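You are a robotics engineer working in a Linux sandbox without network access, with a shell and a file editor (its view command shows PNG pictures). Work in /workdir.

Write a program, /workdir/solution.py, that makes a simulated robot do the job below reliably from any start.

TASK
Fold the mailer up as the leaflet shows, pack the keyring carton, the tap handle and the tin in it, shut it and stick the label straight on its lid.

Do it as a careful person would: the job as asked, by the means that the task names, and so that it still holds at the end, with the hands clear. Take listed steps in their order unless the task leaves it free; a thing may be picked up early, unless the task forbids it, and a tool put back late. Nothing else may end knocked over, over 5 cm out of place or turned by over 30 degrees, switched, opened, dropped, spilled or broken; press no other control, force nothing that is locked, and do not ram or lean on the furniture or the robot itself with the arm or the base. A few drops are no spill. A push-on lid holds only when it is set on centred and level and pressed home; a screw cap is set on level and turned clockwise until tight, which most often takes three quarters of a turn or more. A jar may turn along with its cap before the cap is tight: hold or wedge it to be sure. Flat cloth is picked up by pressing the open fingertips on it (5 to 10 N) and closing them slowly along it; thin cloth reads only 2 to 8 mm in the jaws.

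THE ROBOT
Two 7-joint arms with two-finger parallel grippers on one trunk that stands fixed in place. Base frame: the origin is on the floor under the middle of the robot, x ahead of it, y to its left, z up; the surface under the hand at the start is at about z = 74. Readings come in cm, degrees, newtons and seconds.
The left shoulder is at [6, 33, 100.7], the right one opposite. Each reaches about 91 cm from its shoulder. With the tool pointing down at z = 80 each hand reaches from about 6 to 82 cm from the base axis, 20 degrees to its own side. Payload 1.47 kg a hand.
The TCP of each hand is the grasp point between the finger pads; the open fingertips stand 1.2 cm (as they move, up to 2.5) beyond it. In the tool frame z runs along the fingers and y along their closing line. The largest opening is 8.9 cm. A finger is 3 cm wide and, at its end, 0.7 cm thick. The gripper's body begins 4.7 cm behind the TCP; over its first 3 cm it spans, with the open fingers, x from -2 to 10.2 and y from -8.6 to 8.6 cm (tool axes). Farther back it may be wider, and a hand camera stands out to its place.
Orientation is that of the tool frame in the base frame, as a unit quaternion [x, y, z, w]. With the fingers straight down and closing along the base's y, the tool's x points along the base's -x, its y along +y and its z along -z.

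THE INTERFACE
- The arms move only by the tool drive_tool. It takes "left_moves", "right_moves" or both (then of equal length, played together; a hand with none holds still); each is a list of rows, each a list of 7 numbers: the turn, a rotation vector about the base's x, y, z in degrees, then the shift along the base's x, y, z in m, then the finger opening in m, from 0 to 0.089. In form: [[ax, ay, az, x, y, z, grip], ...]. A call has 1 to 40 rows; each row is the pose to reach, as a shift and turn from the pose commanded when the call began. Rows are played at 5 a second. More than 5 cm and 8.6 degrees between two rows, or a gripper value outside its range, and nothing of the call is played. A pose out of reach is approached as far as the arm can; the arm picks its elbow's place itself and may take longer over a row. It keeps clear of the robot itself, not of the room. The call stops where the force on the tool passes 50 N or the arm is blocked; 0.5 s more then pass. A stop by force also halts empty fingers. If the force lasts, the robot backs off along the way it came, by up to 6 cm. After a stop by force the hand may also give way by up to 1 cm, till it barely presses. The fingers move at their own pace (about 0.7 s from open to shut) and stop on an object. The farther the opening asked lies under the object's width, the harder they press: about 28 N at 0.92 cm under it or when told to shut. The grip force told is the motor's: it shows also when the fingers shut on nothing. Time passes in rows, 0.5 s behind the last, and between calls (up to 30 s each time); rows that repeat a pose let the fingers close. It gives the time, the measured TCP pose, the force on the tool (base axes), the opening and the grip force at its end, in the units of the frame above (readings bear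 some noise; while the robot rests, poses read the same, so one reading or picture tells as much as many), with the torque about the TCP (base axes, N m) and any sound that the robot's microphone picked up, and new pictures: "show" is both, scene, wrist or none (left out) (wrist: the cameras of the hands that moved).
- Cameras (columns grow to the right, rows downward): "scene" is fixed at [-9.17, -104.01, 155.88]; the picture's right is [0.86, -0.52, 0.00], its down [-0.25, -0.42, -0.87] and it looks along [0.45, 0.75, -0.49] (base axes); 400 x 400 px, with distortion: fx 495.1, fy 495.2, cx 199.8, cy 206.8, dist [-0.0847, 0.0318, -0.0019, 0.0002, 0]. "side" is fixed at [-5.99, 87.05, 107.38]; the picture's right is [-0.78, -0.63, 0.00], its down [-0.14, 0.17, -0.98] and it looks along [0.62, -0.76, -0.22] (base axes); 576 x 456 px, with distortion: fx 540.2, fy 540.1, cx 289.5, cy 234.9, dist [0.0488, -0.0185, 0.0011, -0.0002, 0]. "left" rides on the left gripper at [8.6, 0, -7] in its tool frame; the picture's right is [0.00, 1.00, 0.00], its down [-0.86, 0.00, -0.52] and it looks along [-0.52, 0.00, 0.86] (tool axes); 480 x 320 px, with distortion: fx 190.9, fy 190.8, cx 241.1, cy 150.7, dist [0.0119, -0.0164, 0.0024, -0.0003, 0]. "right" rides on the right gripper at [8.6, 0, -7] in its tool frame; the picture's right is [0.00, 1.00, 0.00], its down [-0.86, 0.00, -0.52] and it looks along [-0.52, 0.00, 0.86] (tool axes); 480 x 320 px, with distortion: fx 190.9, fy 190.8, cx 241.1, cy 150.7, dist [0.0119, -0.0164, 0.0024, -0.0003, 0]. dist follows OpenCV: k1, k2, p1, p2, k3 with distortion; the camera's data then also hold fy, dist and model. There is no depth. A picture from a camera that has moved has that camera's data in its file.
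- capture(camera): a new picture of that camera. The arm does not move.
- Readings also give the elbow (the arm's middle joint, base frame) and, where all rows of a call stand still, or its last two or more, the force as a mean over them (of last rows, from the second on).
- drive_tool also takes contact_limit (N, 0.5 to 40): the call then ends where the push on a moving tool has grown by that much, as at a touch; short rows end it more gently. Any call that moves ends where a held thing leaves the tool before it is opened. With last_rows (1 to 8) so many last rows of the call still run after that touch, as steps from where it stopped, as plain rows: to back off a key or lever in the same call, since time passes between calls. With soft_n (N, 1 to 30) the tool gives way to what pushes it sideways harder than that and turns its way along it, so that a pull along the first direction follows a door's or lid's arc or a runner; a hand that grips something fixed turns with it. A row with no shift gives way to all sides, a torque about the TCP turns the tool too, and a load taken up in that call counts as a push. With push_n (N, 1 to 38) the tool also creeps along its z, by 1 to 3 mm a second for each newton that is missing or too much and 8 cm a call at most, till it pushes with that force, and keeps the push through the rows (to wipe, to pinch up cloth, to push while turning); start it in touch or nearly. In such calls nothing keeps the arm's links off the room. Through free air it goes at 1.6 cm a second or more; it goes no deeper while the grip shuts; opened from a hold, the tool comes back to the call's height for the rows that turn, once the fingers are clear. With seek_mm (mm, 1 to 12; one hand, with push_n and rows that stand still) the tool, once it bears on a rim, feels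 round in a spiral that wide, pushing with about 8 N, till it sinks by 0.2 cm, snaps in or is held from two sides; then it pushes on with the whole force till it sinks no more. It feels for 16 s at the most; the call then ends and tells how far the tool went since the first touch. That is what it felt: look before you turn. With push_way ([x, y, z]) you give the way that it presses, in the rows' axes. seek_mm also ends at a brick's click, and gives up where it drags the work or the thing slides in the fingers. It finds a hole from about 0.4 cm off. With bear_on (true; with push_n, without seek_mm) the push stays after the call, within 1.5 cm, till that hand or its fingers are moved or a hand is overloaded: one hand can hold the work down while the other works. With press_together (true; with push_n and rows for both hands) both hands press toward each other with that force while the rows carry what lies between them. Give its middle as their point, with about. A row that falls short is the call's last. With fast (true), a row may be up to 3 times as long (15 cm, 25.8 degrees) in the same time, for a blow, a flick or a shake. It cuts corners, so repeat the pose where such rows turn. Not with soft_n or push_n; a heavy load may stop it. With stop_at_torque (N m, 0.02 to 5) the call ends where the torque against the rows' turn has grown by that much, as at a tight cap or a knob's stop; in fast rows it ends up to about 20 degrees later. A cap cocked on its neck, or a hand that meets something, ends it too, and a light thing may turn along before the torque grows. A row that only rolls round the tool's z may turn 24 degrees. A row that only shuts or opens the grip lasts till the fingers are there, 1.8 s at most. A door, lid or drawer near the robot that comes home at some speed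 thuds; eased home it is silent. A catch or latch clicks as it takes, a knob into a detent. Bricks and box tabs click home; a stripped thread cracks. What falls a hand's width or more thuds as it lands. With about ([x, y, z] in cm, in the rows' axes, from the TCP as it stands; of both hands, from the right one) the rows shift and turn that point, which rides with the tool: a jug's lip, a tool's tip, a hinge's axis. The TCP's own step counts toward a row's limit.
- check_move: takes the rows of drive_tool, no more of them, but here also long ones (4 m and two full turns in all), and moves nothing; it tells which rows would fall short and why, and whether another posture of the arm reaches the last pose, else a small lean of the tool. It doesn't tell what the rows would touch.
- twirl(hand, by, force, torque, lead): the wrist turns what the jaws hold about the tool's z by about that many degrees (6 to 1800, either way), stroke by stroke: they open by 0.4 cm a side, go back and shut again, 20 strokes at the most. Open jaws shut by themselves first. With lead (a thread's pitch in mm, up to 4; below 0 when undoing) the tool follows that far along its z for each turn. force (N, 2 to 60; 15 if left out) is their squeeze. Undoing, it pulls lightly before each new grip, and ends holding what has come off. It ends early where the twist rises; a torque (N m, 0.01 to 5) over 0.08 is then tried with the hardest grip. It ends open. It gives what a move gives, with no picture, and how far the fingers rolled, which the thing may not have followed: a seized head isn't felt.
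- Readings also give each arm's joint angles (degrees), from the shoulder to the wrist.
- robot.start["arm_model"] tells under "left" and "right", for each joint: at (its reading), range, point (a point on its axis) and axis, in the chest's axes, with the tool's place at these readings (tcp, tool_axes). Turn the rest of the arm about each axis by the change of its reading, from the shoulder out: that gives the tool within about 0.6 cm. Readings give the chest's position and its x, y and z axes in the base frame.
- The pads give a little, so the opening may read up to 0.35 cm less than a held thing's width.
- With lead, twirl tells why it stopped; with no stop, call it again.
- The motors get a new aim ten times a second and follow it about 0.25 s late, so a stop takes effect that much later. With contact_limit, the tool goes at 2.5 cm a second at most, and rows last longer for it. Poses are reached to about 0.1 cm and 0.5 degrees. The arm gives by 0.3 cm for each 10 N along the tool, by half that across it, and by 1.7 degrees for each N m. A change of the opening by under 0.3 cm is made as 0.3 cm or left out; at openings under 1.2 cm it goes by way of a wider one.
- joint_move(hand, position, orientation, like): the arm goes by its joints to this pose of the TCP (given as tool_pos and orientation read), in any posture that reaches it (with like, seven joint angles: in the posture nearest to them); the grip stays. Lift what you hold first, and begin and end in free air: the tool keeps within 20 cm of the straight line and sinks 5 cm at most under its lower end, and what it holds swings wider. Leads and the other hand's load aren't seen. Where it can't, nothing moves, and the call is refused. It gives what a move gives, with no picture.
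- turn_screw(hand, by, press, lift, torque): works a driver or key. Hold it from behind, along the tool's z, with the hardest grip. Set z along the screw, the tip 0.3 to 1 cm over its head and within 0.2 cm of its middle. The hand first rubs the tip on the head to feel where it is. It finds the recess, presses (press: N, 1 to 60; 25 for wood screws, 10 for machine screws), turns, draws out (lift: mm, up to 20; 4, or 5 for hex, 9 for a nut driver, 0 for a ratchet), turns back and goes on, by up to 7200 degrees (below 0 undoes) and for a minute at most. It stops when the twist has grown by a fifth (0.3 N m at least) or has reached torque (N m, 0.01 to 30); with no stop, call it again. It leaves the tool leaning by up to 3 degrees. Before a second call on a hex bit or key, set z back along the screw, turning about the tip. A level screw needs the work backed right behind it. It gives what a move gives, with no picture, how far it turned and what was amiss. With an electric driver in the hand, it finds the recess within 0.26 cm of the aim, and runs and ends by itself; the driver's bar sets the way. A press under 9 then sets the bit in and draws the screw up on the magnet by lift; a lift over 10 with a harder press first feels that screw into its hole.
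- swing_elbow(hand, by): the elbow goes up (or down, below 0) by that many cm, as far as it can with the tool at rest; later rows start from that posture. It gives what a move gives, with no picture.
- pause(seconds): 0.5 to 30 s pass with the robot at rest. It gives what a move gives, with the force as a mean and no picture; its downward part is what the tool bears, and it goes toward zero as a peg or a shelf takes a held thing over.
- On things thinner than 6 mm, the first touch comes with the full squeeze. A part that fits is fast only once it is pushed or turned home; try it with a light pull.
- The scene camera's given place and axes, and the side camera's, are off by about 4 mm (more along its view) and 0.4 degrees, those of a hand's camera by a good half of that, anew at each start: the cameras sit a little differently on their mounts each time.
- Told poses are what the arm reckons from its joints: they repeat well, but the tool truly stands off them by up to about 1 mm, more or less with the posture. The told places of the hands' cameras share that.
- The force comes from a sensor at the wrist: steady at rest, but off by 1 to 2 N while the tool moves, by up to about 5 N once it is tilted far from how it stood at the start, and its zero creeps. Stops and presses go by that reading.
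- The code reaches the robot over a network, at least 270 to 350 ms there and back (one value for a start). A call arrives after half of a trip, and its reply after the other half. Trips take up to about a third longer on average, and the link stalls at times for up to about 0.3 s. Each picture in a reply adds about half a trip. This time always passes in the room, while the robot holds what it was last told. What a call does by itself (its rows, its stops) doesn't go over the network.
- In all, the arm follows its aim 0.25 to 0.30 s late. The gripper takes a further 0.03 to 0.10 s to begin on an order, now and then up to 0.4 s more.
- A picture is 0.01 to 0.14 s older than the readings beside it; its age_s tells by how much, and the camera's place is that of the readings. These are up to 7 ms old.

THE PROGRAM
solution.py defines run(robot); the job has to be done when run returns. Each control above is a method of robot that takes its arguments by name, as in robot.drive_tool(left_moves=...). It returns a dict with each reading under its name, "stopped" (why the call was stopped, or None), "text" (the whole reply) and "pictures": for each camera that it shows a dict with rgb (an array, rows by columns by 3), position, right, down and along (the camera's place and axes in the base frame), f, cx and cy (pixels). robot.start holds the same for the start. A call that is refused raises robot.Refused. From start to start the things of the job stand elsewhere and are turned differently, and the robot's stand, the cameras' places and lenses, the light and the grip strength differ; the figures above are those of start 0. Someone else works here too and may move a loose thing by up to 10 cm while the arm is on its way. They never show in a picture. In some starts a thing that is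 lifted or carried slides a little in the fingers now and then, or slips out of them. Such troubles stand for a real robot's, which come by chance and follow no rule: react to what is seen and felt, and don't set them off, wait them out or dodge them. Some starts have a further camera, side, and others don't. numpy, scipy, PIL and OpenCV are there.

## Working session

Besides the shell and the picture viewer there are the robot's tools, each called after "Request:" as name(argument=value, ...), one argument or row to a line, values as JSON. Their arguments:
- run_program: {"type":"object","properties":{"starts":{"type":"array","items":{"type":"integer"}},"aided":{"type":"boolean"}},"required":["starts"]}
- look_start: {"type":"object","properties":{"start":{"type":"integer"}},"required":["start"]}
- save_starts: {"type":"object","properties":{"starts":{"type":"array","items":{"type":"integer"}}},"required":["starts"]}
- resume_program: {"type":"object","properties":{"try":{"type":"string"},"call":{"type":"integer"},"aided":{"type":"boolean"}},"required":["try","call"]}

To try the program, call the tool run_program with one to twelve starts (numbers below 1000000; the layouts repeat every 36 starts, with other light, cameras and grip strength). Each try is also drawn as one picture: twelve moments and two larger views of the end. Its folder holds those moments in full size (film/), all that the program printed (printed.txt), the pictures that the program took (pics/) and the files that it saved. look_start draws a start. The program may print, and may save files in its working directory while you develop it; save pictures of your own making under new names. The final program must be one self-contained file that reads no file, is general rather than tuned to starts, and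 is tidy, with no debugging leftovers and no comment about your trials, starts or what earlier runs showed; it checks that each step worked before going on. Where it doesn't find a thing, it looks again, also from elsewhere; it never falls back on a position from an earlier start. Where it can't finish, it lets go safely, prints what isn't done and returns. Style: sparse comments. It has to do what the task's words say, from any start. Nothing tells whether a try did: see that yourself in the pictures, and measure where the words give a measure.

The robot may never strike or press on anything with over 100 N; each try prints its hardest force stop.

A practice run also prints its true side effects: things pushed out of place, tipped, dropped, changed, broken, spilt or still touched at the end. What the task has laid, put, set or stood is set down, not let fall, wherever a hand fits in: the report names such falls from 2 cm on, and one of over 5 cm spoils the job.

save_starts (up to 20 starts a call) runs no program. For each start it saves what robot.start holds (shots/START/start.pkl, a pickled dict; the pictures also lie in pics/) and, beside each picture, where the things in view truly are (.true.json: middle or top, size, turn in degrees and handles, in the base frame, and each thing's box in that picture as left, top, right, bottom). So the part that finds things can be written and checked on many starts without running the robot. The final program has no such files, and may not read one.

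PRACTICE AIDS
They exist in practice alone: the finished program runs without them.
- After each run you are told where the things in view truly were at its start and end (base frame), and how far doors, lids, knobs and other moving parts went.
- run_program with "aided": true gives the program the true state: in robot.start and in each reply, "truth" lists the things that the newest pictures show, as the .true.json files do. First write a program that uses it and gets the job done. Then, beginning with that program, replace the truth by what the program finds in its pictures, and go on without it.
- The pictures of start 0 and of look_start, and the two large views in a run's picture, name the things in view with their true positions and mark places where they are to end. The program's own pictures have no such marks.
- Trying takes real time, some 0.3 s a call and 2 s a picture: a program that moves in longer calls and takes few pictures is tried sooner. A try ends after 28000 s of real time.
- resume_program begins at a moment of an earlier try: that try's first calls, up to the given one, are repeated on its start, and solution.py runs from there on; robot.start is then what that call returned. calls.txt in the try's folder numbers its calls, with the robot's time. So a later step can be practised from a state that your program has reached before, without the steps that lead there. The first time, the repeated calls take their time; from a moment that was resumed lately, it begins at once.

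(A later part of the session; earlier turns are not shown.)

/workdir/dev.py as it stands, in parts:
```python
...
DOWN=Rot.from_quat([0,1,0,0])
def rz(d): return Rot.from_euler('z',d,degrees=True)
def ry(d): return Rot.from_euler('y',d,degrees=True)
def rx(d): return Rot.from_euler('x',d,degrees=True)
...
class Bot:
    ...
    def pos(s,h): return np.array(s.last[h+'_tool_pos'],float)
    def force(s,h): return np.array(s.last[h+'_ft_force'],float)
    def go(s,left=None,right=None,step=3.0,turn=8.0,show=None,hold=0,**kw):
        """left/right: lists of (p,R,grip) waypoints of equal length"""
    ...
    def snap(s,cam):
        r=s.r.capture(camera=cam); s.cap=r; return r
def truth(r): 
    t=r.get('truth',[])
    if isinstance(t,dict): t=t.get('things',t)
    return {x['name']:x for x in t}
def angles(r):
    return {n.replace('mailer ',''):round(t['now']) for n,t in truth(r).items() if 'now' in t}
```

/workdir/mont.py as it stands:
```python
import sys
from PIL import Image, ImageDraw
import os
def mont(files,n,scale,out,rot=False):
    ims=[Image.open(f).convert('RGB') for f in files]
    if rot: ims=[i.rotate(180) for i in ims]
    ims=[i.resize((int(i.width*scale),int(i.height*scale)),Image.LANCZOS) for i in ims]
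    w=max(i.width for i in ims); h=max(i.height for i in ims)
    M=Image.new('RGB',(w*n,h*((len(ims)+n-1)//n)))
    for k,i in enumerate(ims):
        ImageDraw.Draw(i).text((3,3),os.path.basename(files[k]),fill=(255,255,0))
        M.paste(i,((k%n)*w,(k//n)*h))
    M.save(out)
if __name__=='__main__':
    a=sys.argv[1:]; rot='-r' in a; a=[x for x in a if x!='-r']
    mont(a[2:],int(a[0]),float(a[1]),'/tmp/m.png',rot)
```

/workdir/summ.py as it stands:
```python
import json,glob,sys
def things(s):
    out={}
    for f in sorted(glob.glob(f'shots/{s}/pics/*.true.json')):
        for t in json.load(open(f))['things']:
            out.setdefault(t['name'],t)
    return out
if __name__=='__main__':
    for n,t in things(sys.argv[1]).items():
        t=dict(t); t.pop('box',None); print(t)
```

View /tmp/m.png

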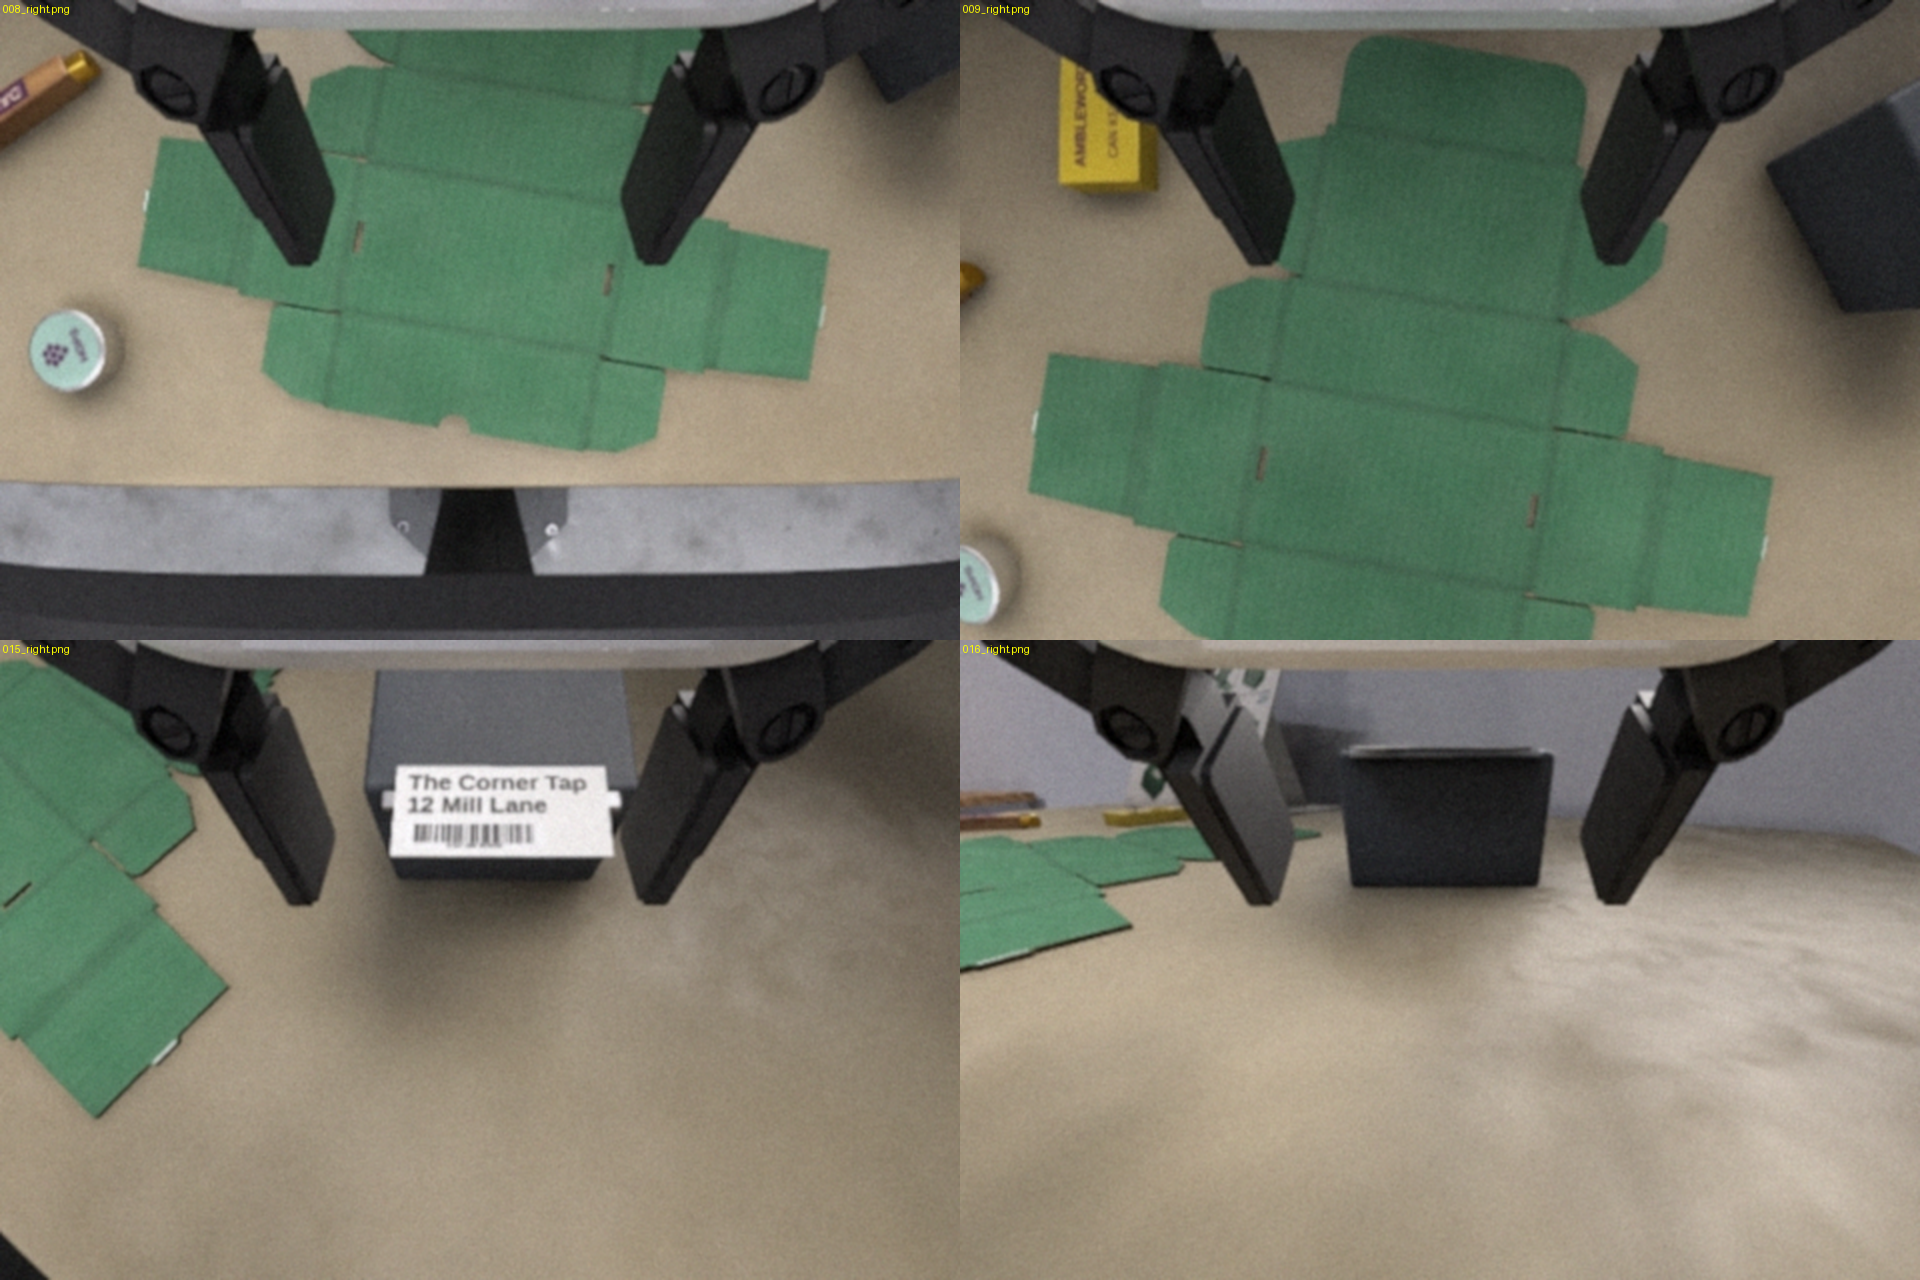

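```bash
cd /workdir; cat > vis.py <<'E'
import numpy as np, cv2, json
from PIL import Image
def load(f):
    c=json.load(open(f.replace('.png','.json')))
    c={k:(np.array(v) if isinstance(v,list) else v) for k,v in c.items()}
    c['rgb']=np.array(Image.open(f).convert('RGB')); return c
def project(c,P):
    d=np.asarray(P,float)-c['position']; z=d@c['along']
    z=np.where(z>1e-3,z,np.nan)
    x=(d@c['right'])/z; y=(d@c['down'])/z
    k1,k2,p1,p2,k3=c.get('dist',np.zeros(5)); r2=x*x+y*y
    s=1+k1*r2+k2*r2**2+k3*r2**3
    xd=x*s+2*p1*x*y+p2*(r2+2*x*x); yd=y*s+p1*(r2+2*y*y)+2*p2*x*y
    xd=np.where(r2<3.2,xd,np.nan)
    return np.stack([c['f']*xd+c['cx'],c.get('fy',c['f'])*yd+c['cy']],-1)
def rect(c,o,psi,ur,vr,res,z):
    u=np.arange(ur[1],ur[0],-res); v=np.arange(vr[1],vr[0],-res)
    U,V=np.meshgrid(u,v,indexing='ij'); cs,sn=np.cos(np.radians(psi)),np.sin(np.radians(psi))
    P=np.stack([o[0]+U*cs-V*sn,o[1]+U*sn+V*cs,np.full_like(U,z)],-1)
    q=np.nan_to_num(project(c,P),nan=-10).astype(np.float32)
    return cv2.remap(c['rgb'],q[...,0],q[...,1],cv2.INTER_CUBIC)
E
python3 - <<'E'
from summ import *
from vis import *
acc={}
poses={}
for s in range(36):
    T=things(s); m=T['mailer']; 
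    # precise yaw from far pivots
    psi=np.radians(m['yaw']+90); o=np.array(m['centre'][:2])
    a=[np.arctan2(*( (np.array(t['centre'][:2])-o)[::-1]))+ (np.pi/2 if 'right' in n else -np.pi/2) for n,t in T.items() if 'inner' in n or 'wall top' in n]
    if a: psi=psi+np.mean([(x-psi+np.pi)%(2*np.pi)-np.pi for x in a])
    poses[s]=(o,np.degrees(psi))
    R=np.array([[np.cos(psi),np.sin(psi)],[-np.sin(psi),np.cos(psi)]])
    for n,t in T.items():
        if 'pivot' in t:
            acc.setdefault(n,[]).append(np.r_[R@(np.array(t['pivot'][:2])-o),R@(np.array(t['centre'][:2])-o),R@(np.array(t['handles'][0][:2])-o) if 'handles' in t else [0,0]])
for n,v in sorted(acc.items()): print(n,np.round(np.mean(v,0),2))
import pickle; pickle.dump(poses,open('poses.pkl','wb'))
ims=[]
for s in range(36):
    c=load(f'shots/{s}/pics/000_right.png')
    im=rect(c,poses[s][0],poses[s][1],(-14,30),(-25,25),0.03,74.25).astype(float)
    ims.append(im.astype(np.uint8))
ims=np.array(ims)
out=np.zeros(ims.shape[1:],np.uint8)
for r in range(0,ims.shape[1],100): out[r:r+100]=np.median(ims[:,r:r+100],0)
for u in range(-14,31,2):
    y=int((30-u)/0.03); cv2.line(out,(0,y),(20,y),(255,0,0),1); cv2.putText(out,str(u),(22,y+4),0,0.5,(0,0,0))
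for v in range(-24,25,2):
    x=int((25-v)/0.03); cv2.line(out,(x,0),(x,20),(255,0,0),1); cv2.putText(out,str(v),(x-8,35),0,0.5,(0,0,0))
Image.fromarray(out).save('/tmp/m.png'); Image.fromarray(out).save('blank_avg.png')
E
```

```text
mailer back wall [5.15 0.01 8.57 0.02 0.   0.  ]
mailer front wall [-5.15  0.01 -8.52  0.02  0.    0.  ]
mailer left back ear [ 8.64  9.01  8.42 11.29  8.03 12.96]
mailer left front ear [-8.63  9.01 -8.41 11.28 -8.03 12.96]
mailer left inner wall [-0.   16.82 -0.   20.14  0.   22.73]
mailer left lid wing [16.79  8.23 16.86 10.74 17.83 13.32]
mailer left outer wall [ 0.    9.34  0.   12.76  0.    0.  ]
mailer left wall top [-1.000e-02  1.613e+01  0.000e+00  1.650e+01  0.000e+00  0.000e+00]
mailer lid [ 1.198e+01  1.000e-02  1.697e+01 -0.000e+00  0.000e+00  0.000e+00]
mailer right back ear [  8.63  -8.98   8.4  -11.25   8.02 -12.93]
mailer right front ear [ -8.63  -8.98  -8.4  -11.25  -8.02 -12.93]
mailer right inner wall [ 0.000e+00 -1.680e+01 -0.000e+00 -2.011e+01 -1.000e-02 -2.272e+01]
mailer right lid wing [ 16.8   -8.2   16.9  -10.68  17.85 -13.3 ]
mailer right outer wall [ 0.000e+00 -9.320e+00  1.000e-02 -1.274e+01  0.000e+00  0.000e+00]
mailer right wall top [  0.   -16.12   0.   -16.48   0.     0.  ]
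mailer tuck flap [2.192e+01 4.000e-02 2.495e+01 2.000e-02 2.722e+01 4.000e-02]
```

View /tmp/m.png

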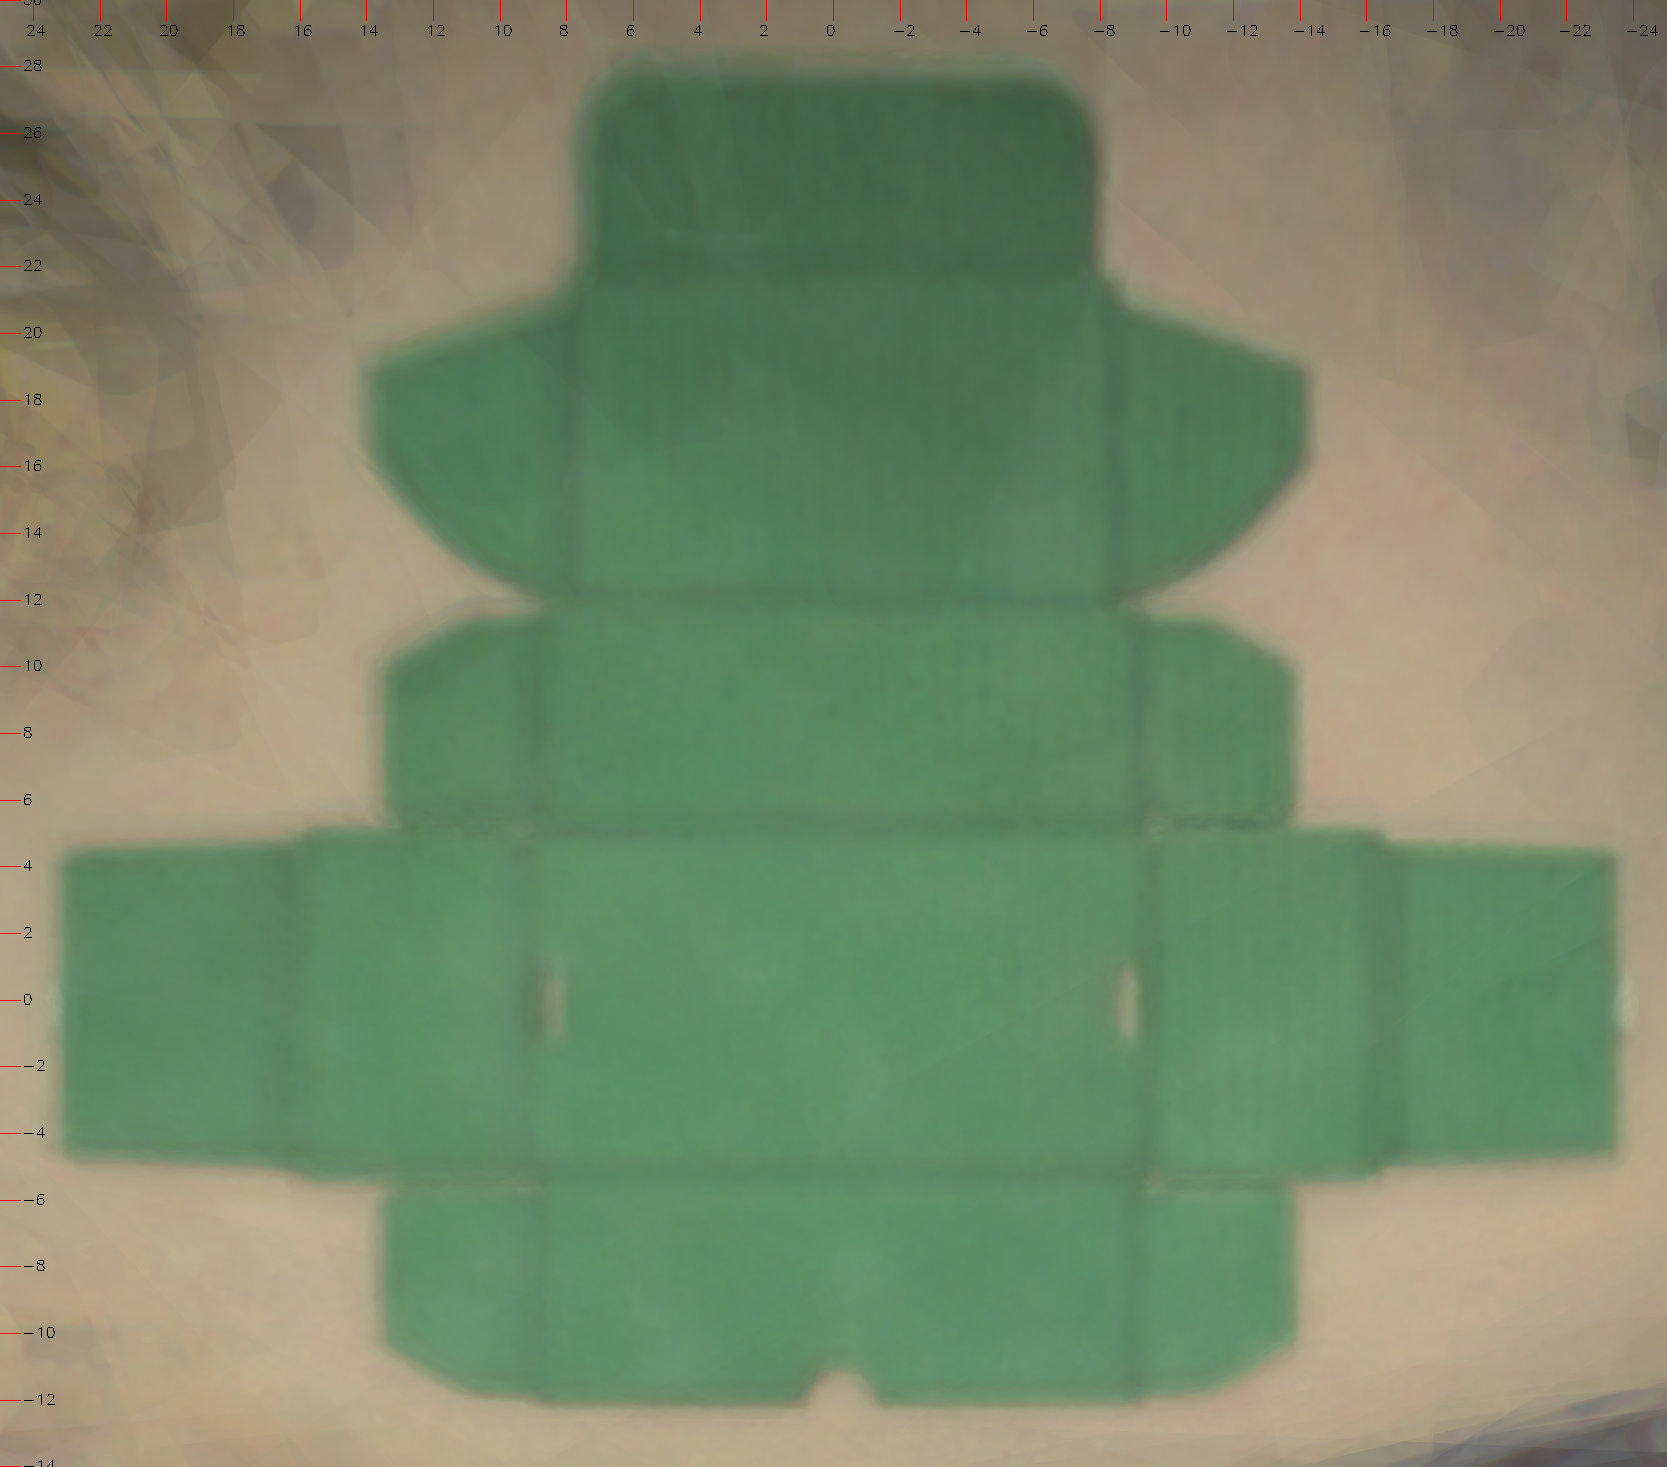

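```bash
cd /workdir
cat >> dev.py <<'E'
class Frame:
    def __init__(s,o,psi): s.o=np.array([o[0],o[1],74.0]); s.psi=psi; s.R=rz(psi)
    def p(s,u,v,w): return s.o+s.R.apply([u,v,w])
    def inv(s,p): return s.R.inv().apply(np.array(p)-s.o)
def tframe(r):
    T=truth(r); m=T['mailer']; psi=np.radians(m['yaw']+90); o=np.array(m['centre'][:2])
    a=[np.arctan2(*((np.array(t['pivot'][:2])-o)[::-1]))+(np.pi/2 if 'right' in n else -np.pi/2) for n,t in T.items() if 'inner' in n or 'wall top' in n]
    d=[(x-psi+np.pi)%(2*np.pi)-np.pi for x in a]; d=[x for x in d if abs(x)<0.02]
    if d: psi+=np.mean(d)
    return Frame(o,np.degrees(psi))
def short(n): return ''.join(w[0] for w in n.split()).upper()
def rep(b,tag=''):
    r=b.last; T=truth(r); m=T.get('mailer')
    a=' '.join(f'{short(n)}={v}' for n,v in sorted(angles(r).items()) if v!=0)
    print(f"[{r['clock']:.0f}] {tag} L{np.round(b.force('left'),1).tolist()} R{np.round(b.force('right'),1).tolist()} | {a} |",(m['centre'],m['yaw'],m['tilt']) if m else '')
E
cat > solution.py <<'E'
import sys; sys.path.insert(0,'/workdir')
from dev import *
def run(robot):
    b=Bot(robot); F=tframe(robot.start)
    def tip(u,v,w,R,g=0,L=2.5):
        R=F.R*R
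        return (F.p(u,v,w)-R.apply([0,0,L]),R,g)
    RL=rx(-25)*rz(0)*DOWN; RR=rz(-90)*DOWN
    b.go(left=tip(2,7,10,RL),right=tip(-13.5,-4,10,RR),hold=2)
    b.go(left=tip(2,7,1.5,RL),right=tip(-13.5,-4,1.5,RR)); rep(b,'above')
    b.go(right=tip(-13.5,-4,-1,RR),step=0.3,contact_limit=3); print(F.inv(b.pos('right'))); rep(b,'table')
    zt=F.inv(b.pos('right'))[2]
    b.go(left=tip(2,7,-1,RL),step=0.3,contact_limit=3); print(F.inv(b.pos('left')+(F.R*RL).apply([0,0,2.5]))); rep(b,'base')
    b.go(left=(None,None,None),hold=8,push_n=12,push_way=[0,0,-1],bear_on=True); rep(b,'pressed'); print(F.inv(b.pos('left')+(F.R*RL).apply([0,0,2.5])))
    z0=zt-2.5+0.08
    b.go(right=tip(-13.5,-4,z0,RR)); rep(b,'hover')
    b.go(right=tip(-12.0,-4,z0,RR),step=0.1,contact_limit=2,show='both'); print(F.inv(b.pos('right'))); rep(b,'edge')
    u0=F.inv(b.pos('right'))[0]
    for a in (3,6,10,15,20,30):
        b.go(right=tip(u0+0.1+6.85*(1-np.cos(np.radians(a))),-4,z0+6.85*np.sin(np.radians(a)),RR),step=0.2,hold=2); rep(b,f'lift {a}')
    b.snap('right'); b.snap('side')
E
```

```text
(no output)
```

Request:
run_program(
  starts=[24],
  aided=true,
)

```text
start 24: the program ran to its end; ended at 31 s after 15 calls; force stops 0; side effects: so box is still touched; picture: runs/004_start24/film.png
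truly, at the start (base frame, cm): mailer middle [46.1, 0.5, 74.1], turned -88.0 degrees; keyring carton middle [74.3, 19.4, 74.8], turned -31.0 degrees; mailer inside top [46.5, 0.5, 74.3], turned -88.0 degrees; tap handle middle [49.0, 35.2, 74.9], turned 17.0 degrees; tin middle [56.3, 21.4, 74.9], turned 36.0 degrees; label middle [60.1, -34.8, 81.6], turned -126.0 degrees; mailer right wall top middle [46.7, -16.0, 74.1], turned to -0.0 degrees (shut 90.0, open 0.0); mailer right inner wall middle [46.9, -19.6, 74.1], turned to -0.0 degrees (shut 90.0, open 0.0); mailer right outer wall middle [46.6, -12.2, 74.1], turned to -0.0 degrees (shut 90.0, open 0.0); mailer right front ear middle [38.1, -11.1, 74.1], turned to -0.0 degrees (shut 90.0, open 0.0); mailer right back ear middle [54.9, -10.4, 74.1], turned to 0.0 degrees (shut 90.0, open 0.0); mailer left inner wall middle [45.3, 20.6, 74.1], turned to -0.0 degrees (shut 90.0, open 0.0); mailer left wall top middle [45.4, 17.0, 74.1], turned to -0.0 degrees (shut 90.0, open 0.0); mailer left outer wall middle [45.6, 13.2, 74.1], turned to -0.0 degrees (shut 90.0, open 0.0); mailer left front ear middle [37.2, 11.4, 74.1], turned to -0.0 degrees (shut 90.0, open 0.0); mailer front wall middle [37.6, 0.2, 74.1], turned to -0.0 degrees (shut 90.0, open 0.0)
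truly, at the end (base frame, cm): mailer middle [46.3, 0.4, 74.1], turned -87.0 degrees; keyring carton middle [74.3, 19.4, 74.8], turned -31.0 degrees; mailer inside top [46.7, 0.4, 74.3], turned -87.0 degrees; tap handle middle [49.0, 35.2, 74.9], turned 17.0 degrees; tin middle [56.3, 21.4, 74.9], turned 36.0 degrees; label middle [60.1, -34.8, 81.6], turned -126.0 degrees; mailer left outer wall middle [45.7, 13.1, 74.1], turned to 0.0 degrees (shut 90.0, open 0.0); mailer front wall middle [37.8, 0.0, 74.2], turned to 1.2 degrees (shut 90.0, open 0.0); mailer left back ear middle [54.2, 12.0, 74.2], turned to 0.0 degrees (shut 90.0, open 0.0); mailer left wall top middle [45.5, 16.9, 74.2], turned to -0.0 degrees (shut 90.0, open 0.0); mailer right front ear middle [38.4, -11.3, 74.2], turned to 0.0 degrees (shut 90.0, open 0.0); mailer back wall middle [54.8, 0.8, 74.1], turned to 0.0 degrees (shut 90.0, open 0.0); mailer left front ear middle [37.4, 11.2, 74.2], turned to 0.0 degrees (shut 90.0, open 0.0); mailer left inner wall middle [45.4, 20.5, 74.2], turned to -0.0 degrees (shut 90.0, open 0.0); mailer left lid wing middle [62.7, 11.8, 74.1], turned to 0.0 degrees (shut 90.0, open 0.0); mailer right outer wall middle [46.9, -12.4, 74.2], turned to -0.0 degrees (shut 90.0, open 0.0)
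truly, parts that move: mailer right wall top turns from 90 (shut) to 0 (open) degrees: -0 at the start, -0 to -0 on the way, -0 at the end; mailer right inner wall turns from 90 (shut) to 0 (open) degrees: -0 at the start, -0 to -0 on the way, -0 at the end; mailer right outer wall turns from 90 (shut) to 0 (open) degrees: -0 at the start, -0 to -0 on the way, -0 at the end; mailer right front ear turns from 90 (shut) to 0 (open) degrees: -0 at the start, -0 to -0 on the way, 0 at the end; mailer right back ear turns from 90 (shut) to 0 (open) degrees: 0 at the start, 0 to 0 on the way, 0 at the end; mailer left inner wall turns from 90 (shut) to 0 (open) degrees: -0 at the start, -0 to -0 on the way, -0 at the end; mailer left wall top turns from 90 (shut) to 0 (open) degrees: -0 at the start, -0 to -0 on the way, -0 at the end; mailer left outer wall turns from 90 (shut) to 0 (open) degrees: -0 at the start, -0 to -0 on the way, 0 at the end
[7] above L[-0.5, 0.3, 0.5] R[0.1, 0.0, -0.1] |  | ([46.1, 0.5, 74.1], -88.0, 0)
[-13.48170882  -4.08065279   1.52      ]
[10] table L[-0.3, 0.5, 0.3] R[-0.2, 0.0, 0.0] |  | ([46.1, 0.5, 74.1], -88.0, 0)
STOPPED stopped in row 6 (left hand): the force on the tool changed by as much as was asked; the commanded pose now lies on the row's line, as far along as the tool got
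[2.04781249 6.9488128  0.42423053]
[13] base L[0.1, 0.5, 1.1] R[0.0, 0.1, -0.2] |  | ([46.1, 0.5, 74.1], -88.0, 0)
[15] pressed L[-3.5, 3.3, 12.1] R[-0.1, 0.1, -0.2] |  | ([46.1, 0.4, 74.1], -88.0, 0)
[2.03703028 6.92922341 0.30423053]
[16] hover L[-3.5, 3.1, 12.1] R[-0.1, -0.1, -0.1] |  | ([46.1, 0.4, 74.1], -88.0, 0)
STOPPED stopped in row 6 (right hand): the force on the tool changed by as much as was asked; the commanded pose now lies on the row's line, as far along as the tool got
[-13.11199759  -4.09526791   1.63      ]
[18] edge L[-2.2, 1.8, 11.1] R[-0.1, 0.0, -0.3] |  | ([46.2, 0.4, 74.1], -88.0, 0)
[20] lift 3 L[-2.0, 1.6, 10.8] R[-2.0, -0.9, -0.6] |  | ([46.2, 0.4, 74.1], -88.0, 0)
[22] lift 6 L[-1.8, 1.4, 10.9] R[-0.2, 0.1, -0.3] | FW=1 | ([46.3, 0.4, 74.1], -87.0, 0)
[24] lift 10 L[-1.7, 1.4, 10.8] R[0.0, -0.1, -0.4] | FW=1 | ([46.3, 0.4, 74.1], -87.0, 0)
[26] lift 15 L[-1.7, 1.2, 10.8] R[0.1, 0.1, -0.3] | FW=1 | ([46.3, 0.4, 74.1], -87.0, 0)
[28] lift 20 L[-1.6, 1.3, 10.6] R[0.0, 0.1, -0.1] | FW=1 | ([46.3, 0.4, 74.1], -87.0, 0)
[30] lift 30 L[-1.6, 1.1, 10.8] R[-0.1, 0.0, -0.2] | FW=1 | ([46.3, 0.4, 74.1], -87.0, 0)
```

```bash
cd /workdir; ls runs/004_start24/pics/*.png runs/004_start24/film; python3 - <<'E'
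from vis import *
import pickle
poses=pickle.load(open('poses.pkl','rb'))
M=np.zeros((6*300,6*330,3),np.uint8)
for s in range(36):
    ims=[rect(load(f'shots/{s}/pics/000_{c}.png'),[0,0],0,(10,130),(-66,66),0.4,74.0) for c in ('right','left')]
    im=ims[0].copy(); im[:,:135]=ims[1][:,:135]
    im=im[:300,:330]
    for x in (20,40,60,80,100): cv2.line(im,(0,int((130-x)/.4)),(8,int((130-x)/.4)),(255,0,0))
    cv2.putText(im,str(s),(150,15),0,0.6,(255,255,0),2)
    M[(s//6)*300:(s//6)*300+300,(s%6)*330:(s%6)*330+330]=im
Image.fromarray(M).save('/tmp/m.png')
E
```

```text
runs/004_start24/pics/000_left.png
runs/004_start24/pics/000_right.png
runs/004_start24/pics/000_scene.png
runs/004_start24/pics/000_side.png
runs/004_start24/pics/009_right.png
runs/004_start24/pics/009_scene.png
runs/004_start24/pics/018_right.png
runs/004_start24/pics/019_side.png

runs/004_start24/film:
00_0s.png
01_7s.png
02_7s.png
03_13s.png
04_13s.png
05_18s.png
06_18s.png
07_24s.png
08_24s.png
09_30s.png
10_30s.png
11_31s.png
```

View /tmp/m.png

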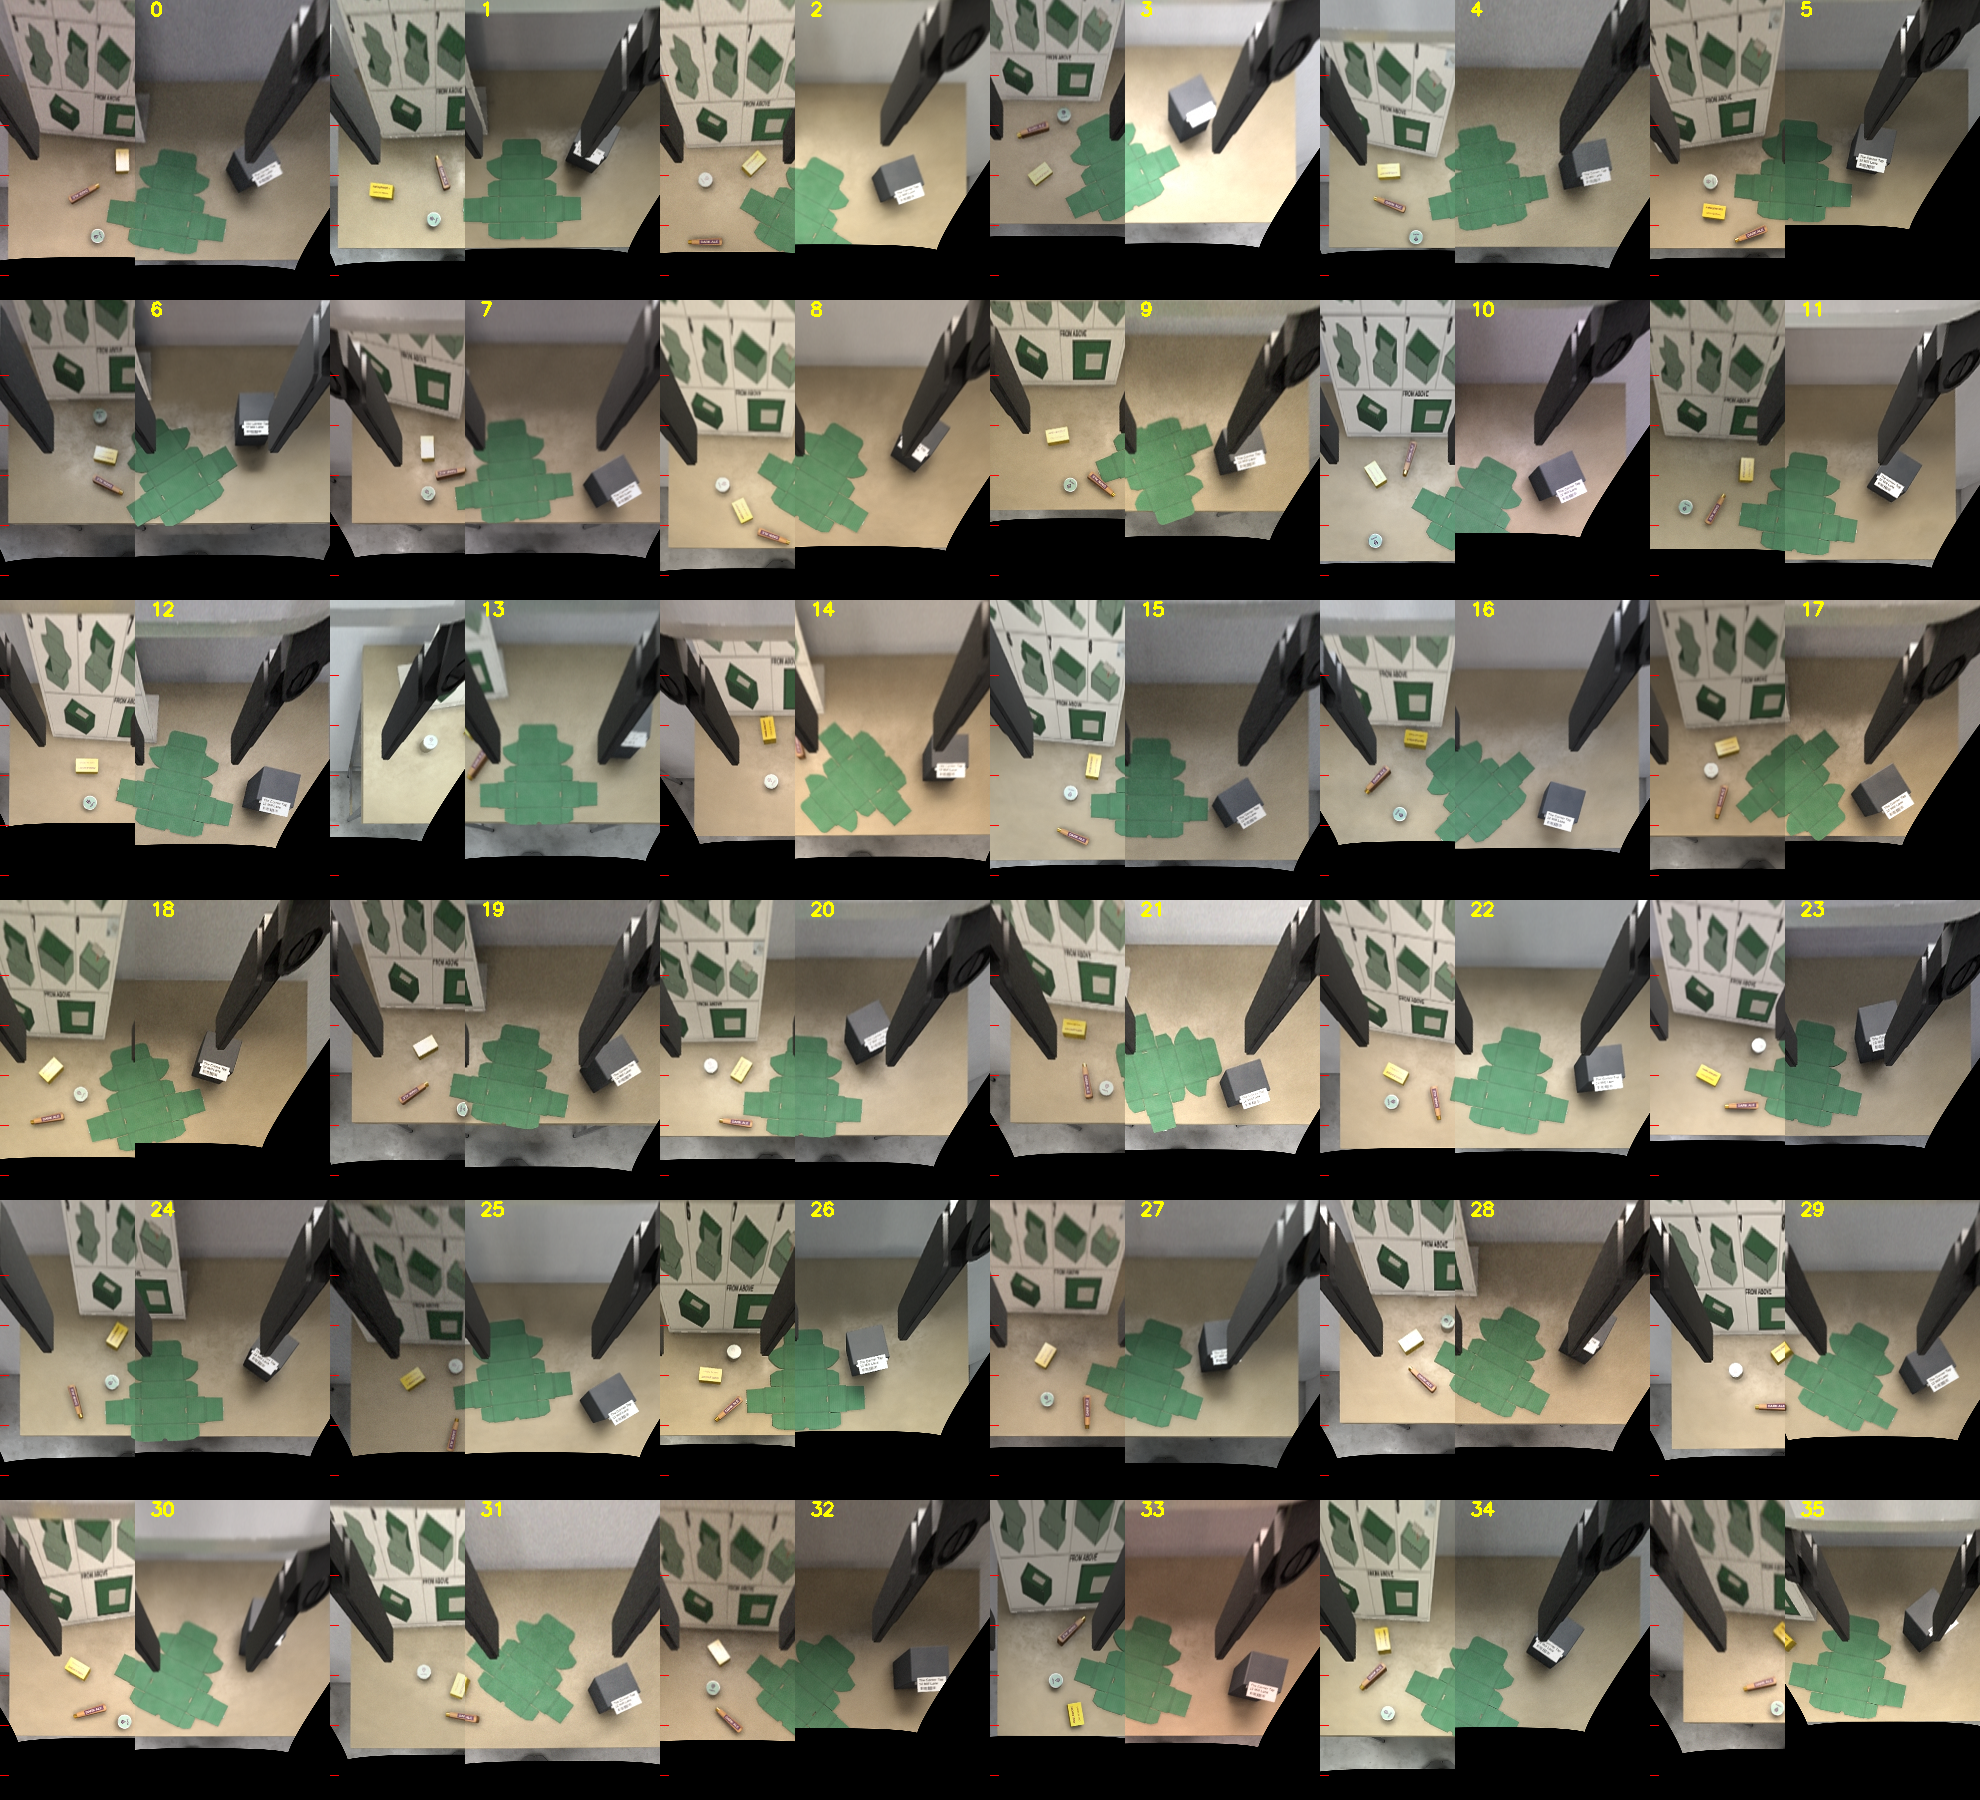

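```bash
cd /workdir
cat > solution.py <<'E'
import sys; sys.path.insert(0,'/workdir')
from dev import *
def run(robot):
    b=Bot(robot); F=tframe(robot.start)
    def tip(u,v,w,R,g=0,L=2.5):
        R=F.R*R
        return (F.p(u,v,w)-R.apply([0,0,L]),R,g)
    RL=ry(15)*rz(180)*DOWN; RR=rz(-90)*DOWN
    b.go(left=[(None,rz(90)*DOWN,None),tip(3,0,12,RL,8.9,1.2)],right=[tip(-13.5,-20,25,RR),tip(-13.5,-10,12,RR)],hold=2)
    b.go(left=tip(3,0,1.5,RL,8.9,1.2),right=tip(-13.5,-2.5,1.0,RR)); rep(b,'above')
    b.go(right=tip(-13.5,-2.5,-1,RR),step=0.15,contact_limit=3); print(F.inv(b.pos('right'))); rep(b,'table')
    zt=F.inv(b.pos('right'))[2]
    b.go(left=tip(3,0,-1,RL,8.9,1.2),step=0.3,contact_limit=3); print(F.inv(b.pos('left'))); rep(b,'base')
    b.go(left=(None,None,None),hold=8,push_n=15,push_way=[0,0,-1],bear_on=True); rep(b,'pressed'); print(F.inv(b.pos('left')))
    z0=zt-2.5+0.05
    b.go(right=tip(-13.5,-2.5,z0,RR),hold=2); rep(b,'hover')
    b.go(right=tip(-12.0,-2.5,z0,RR),step=0.1,contact_limit=4,show='both'); print(F.inv(b.pos('right'))); rep(b,'edge')
    u0=F.inv(b.pos('right'))[0]
    for a in (0,3,6,10,15,20,30):
        b.go(right=tip(u0+0.1+6.85*(1-np.cos(np.radians(a))),-2.5,z0+6.85*np.sin(np.radians(a)),RR),step=0.2,hold=2); rep(b,f'lift {a}')
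    b.snap('right'); b.snap('side')
E
```

```text
(no output)
```

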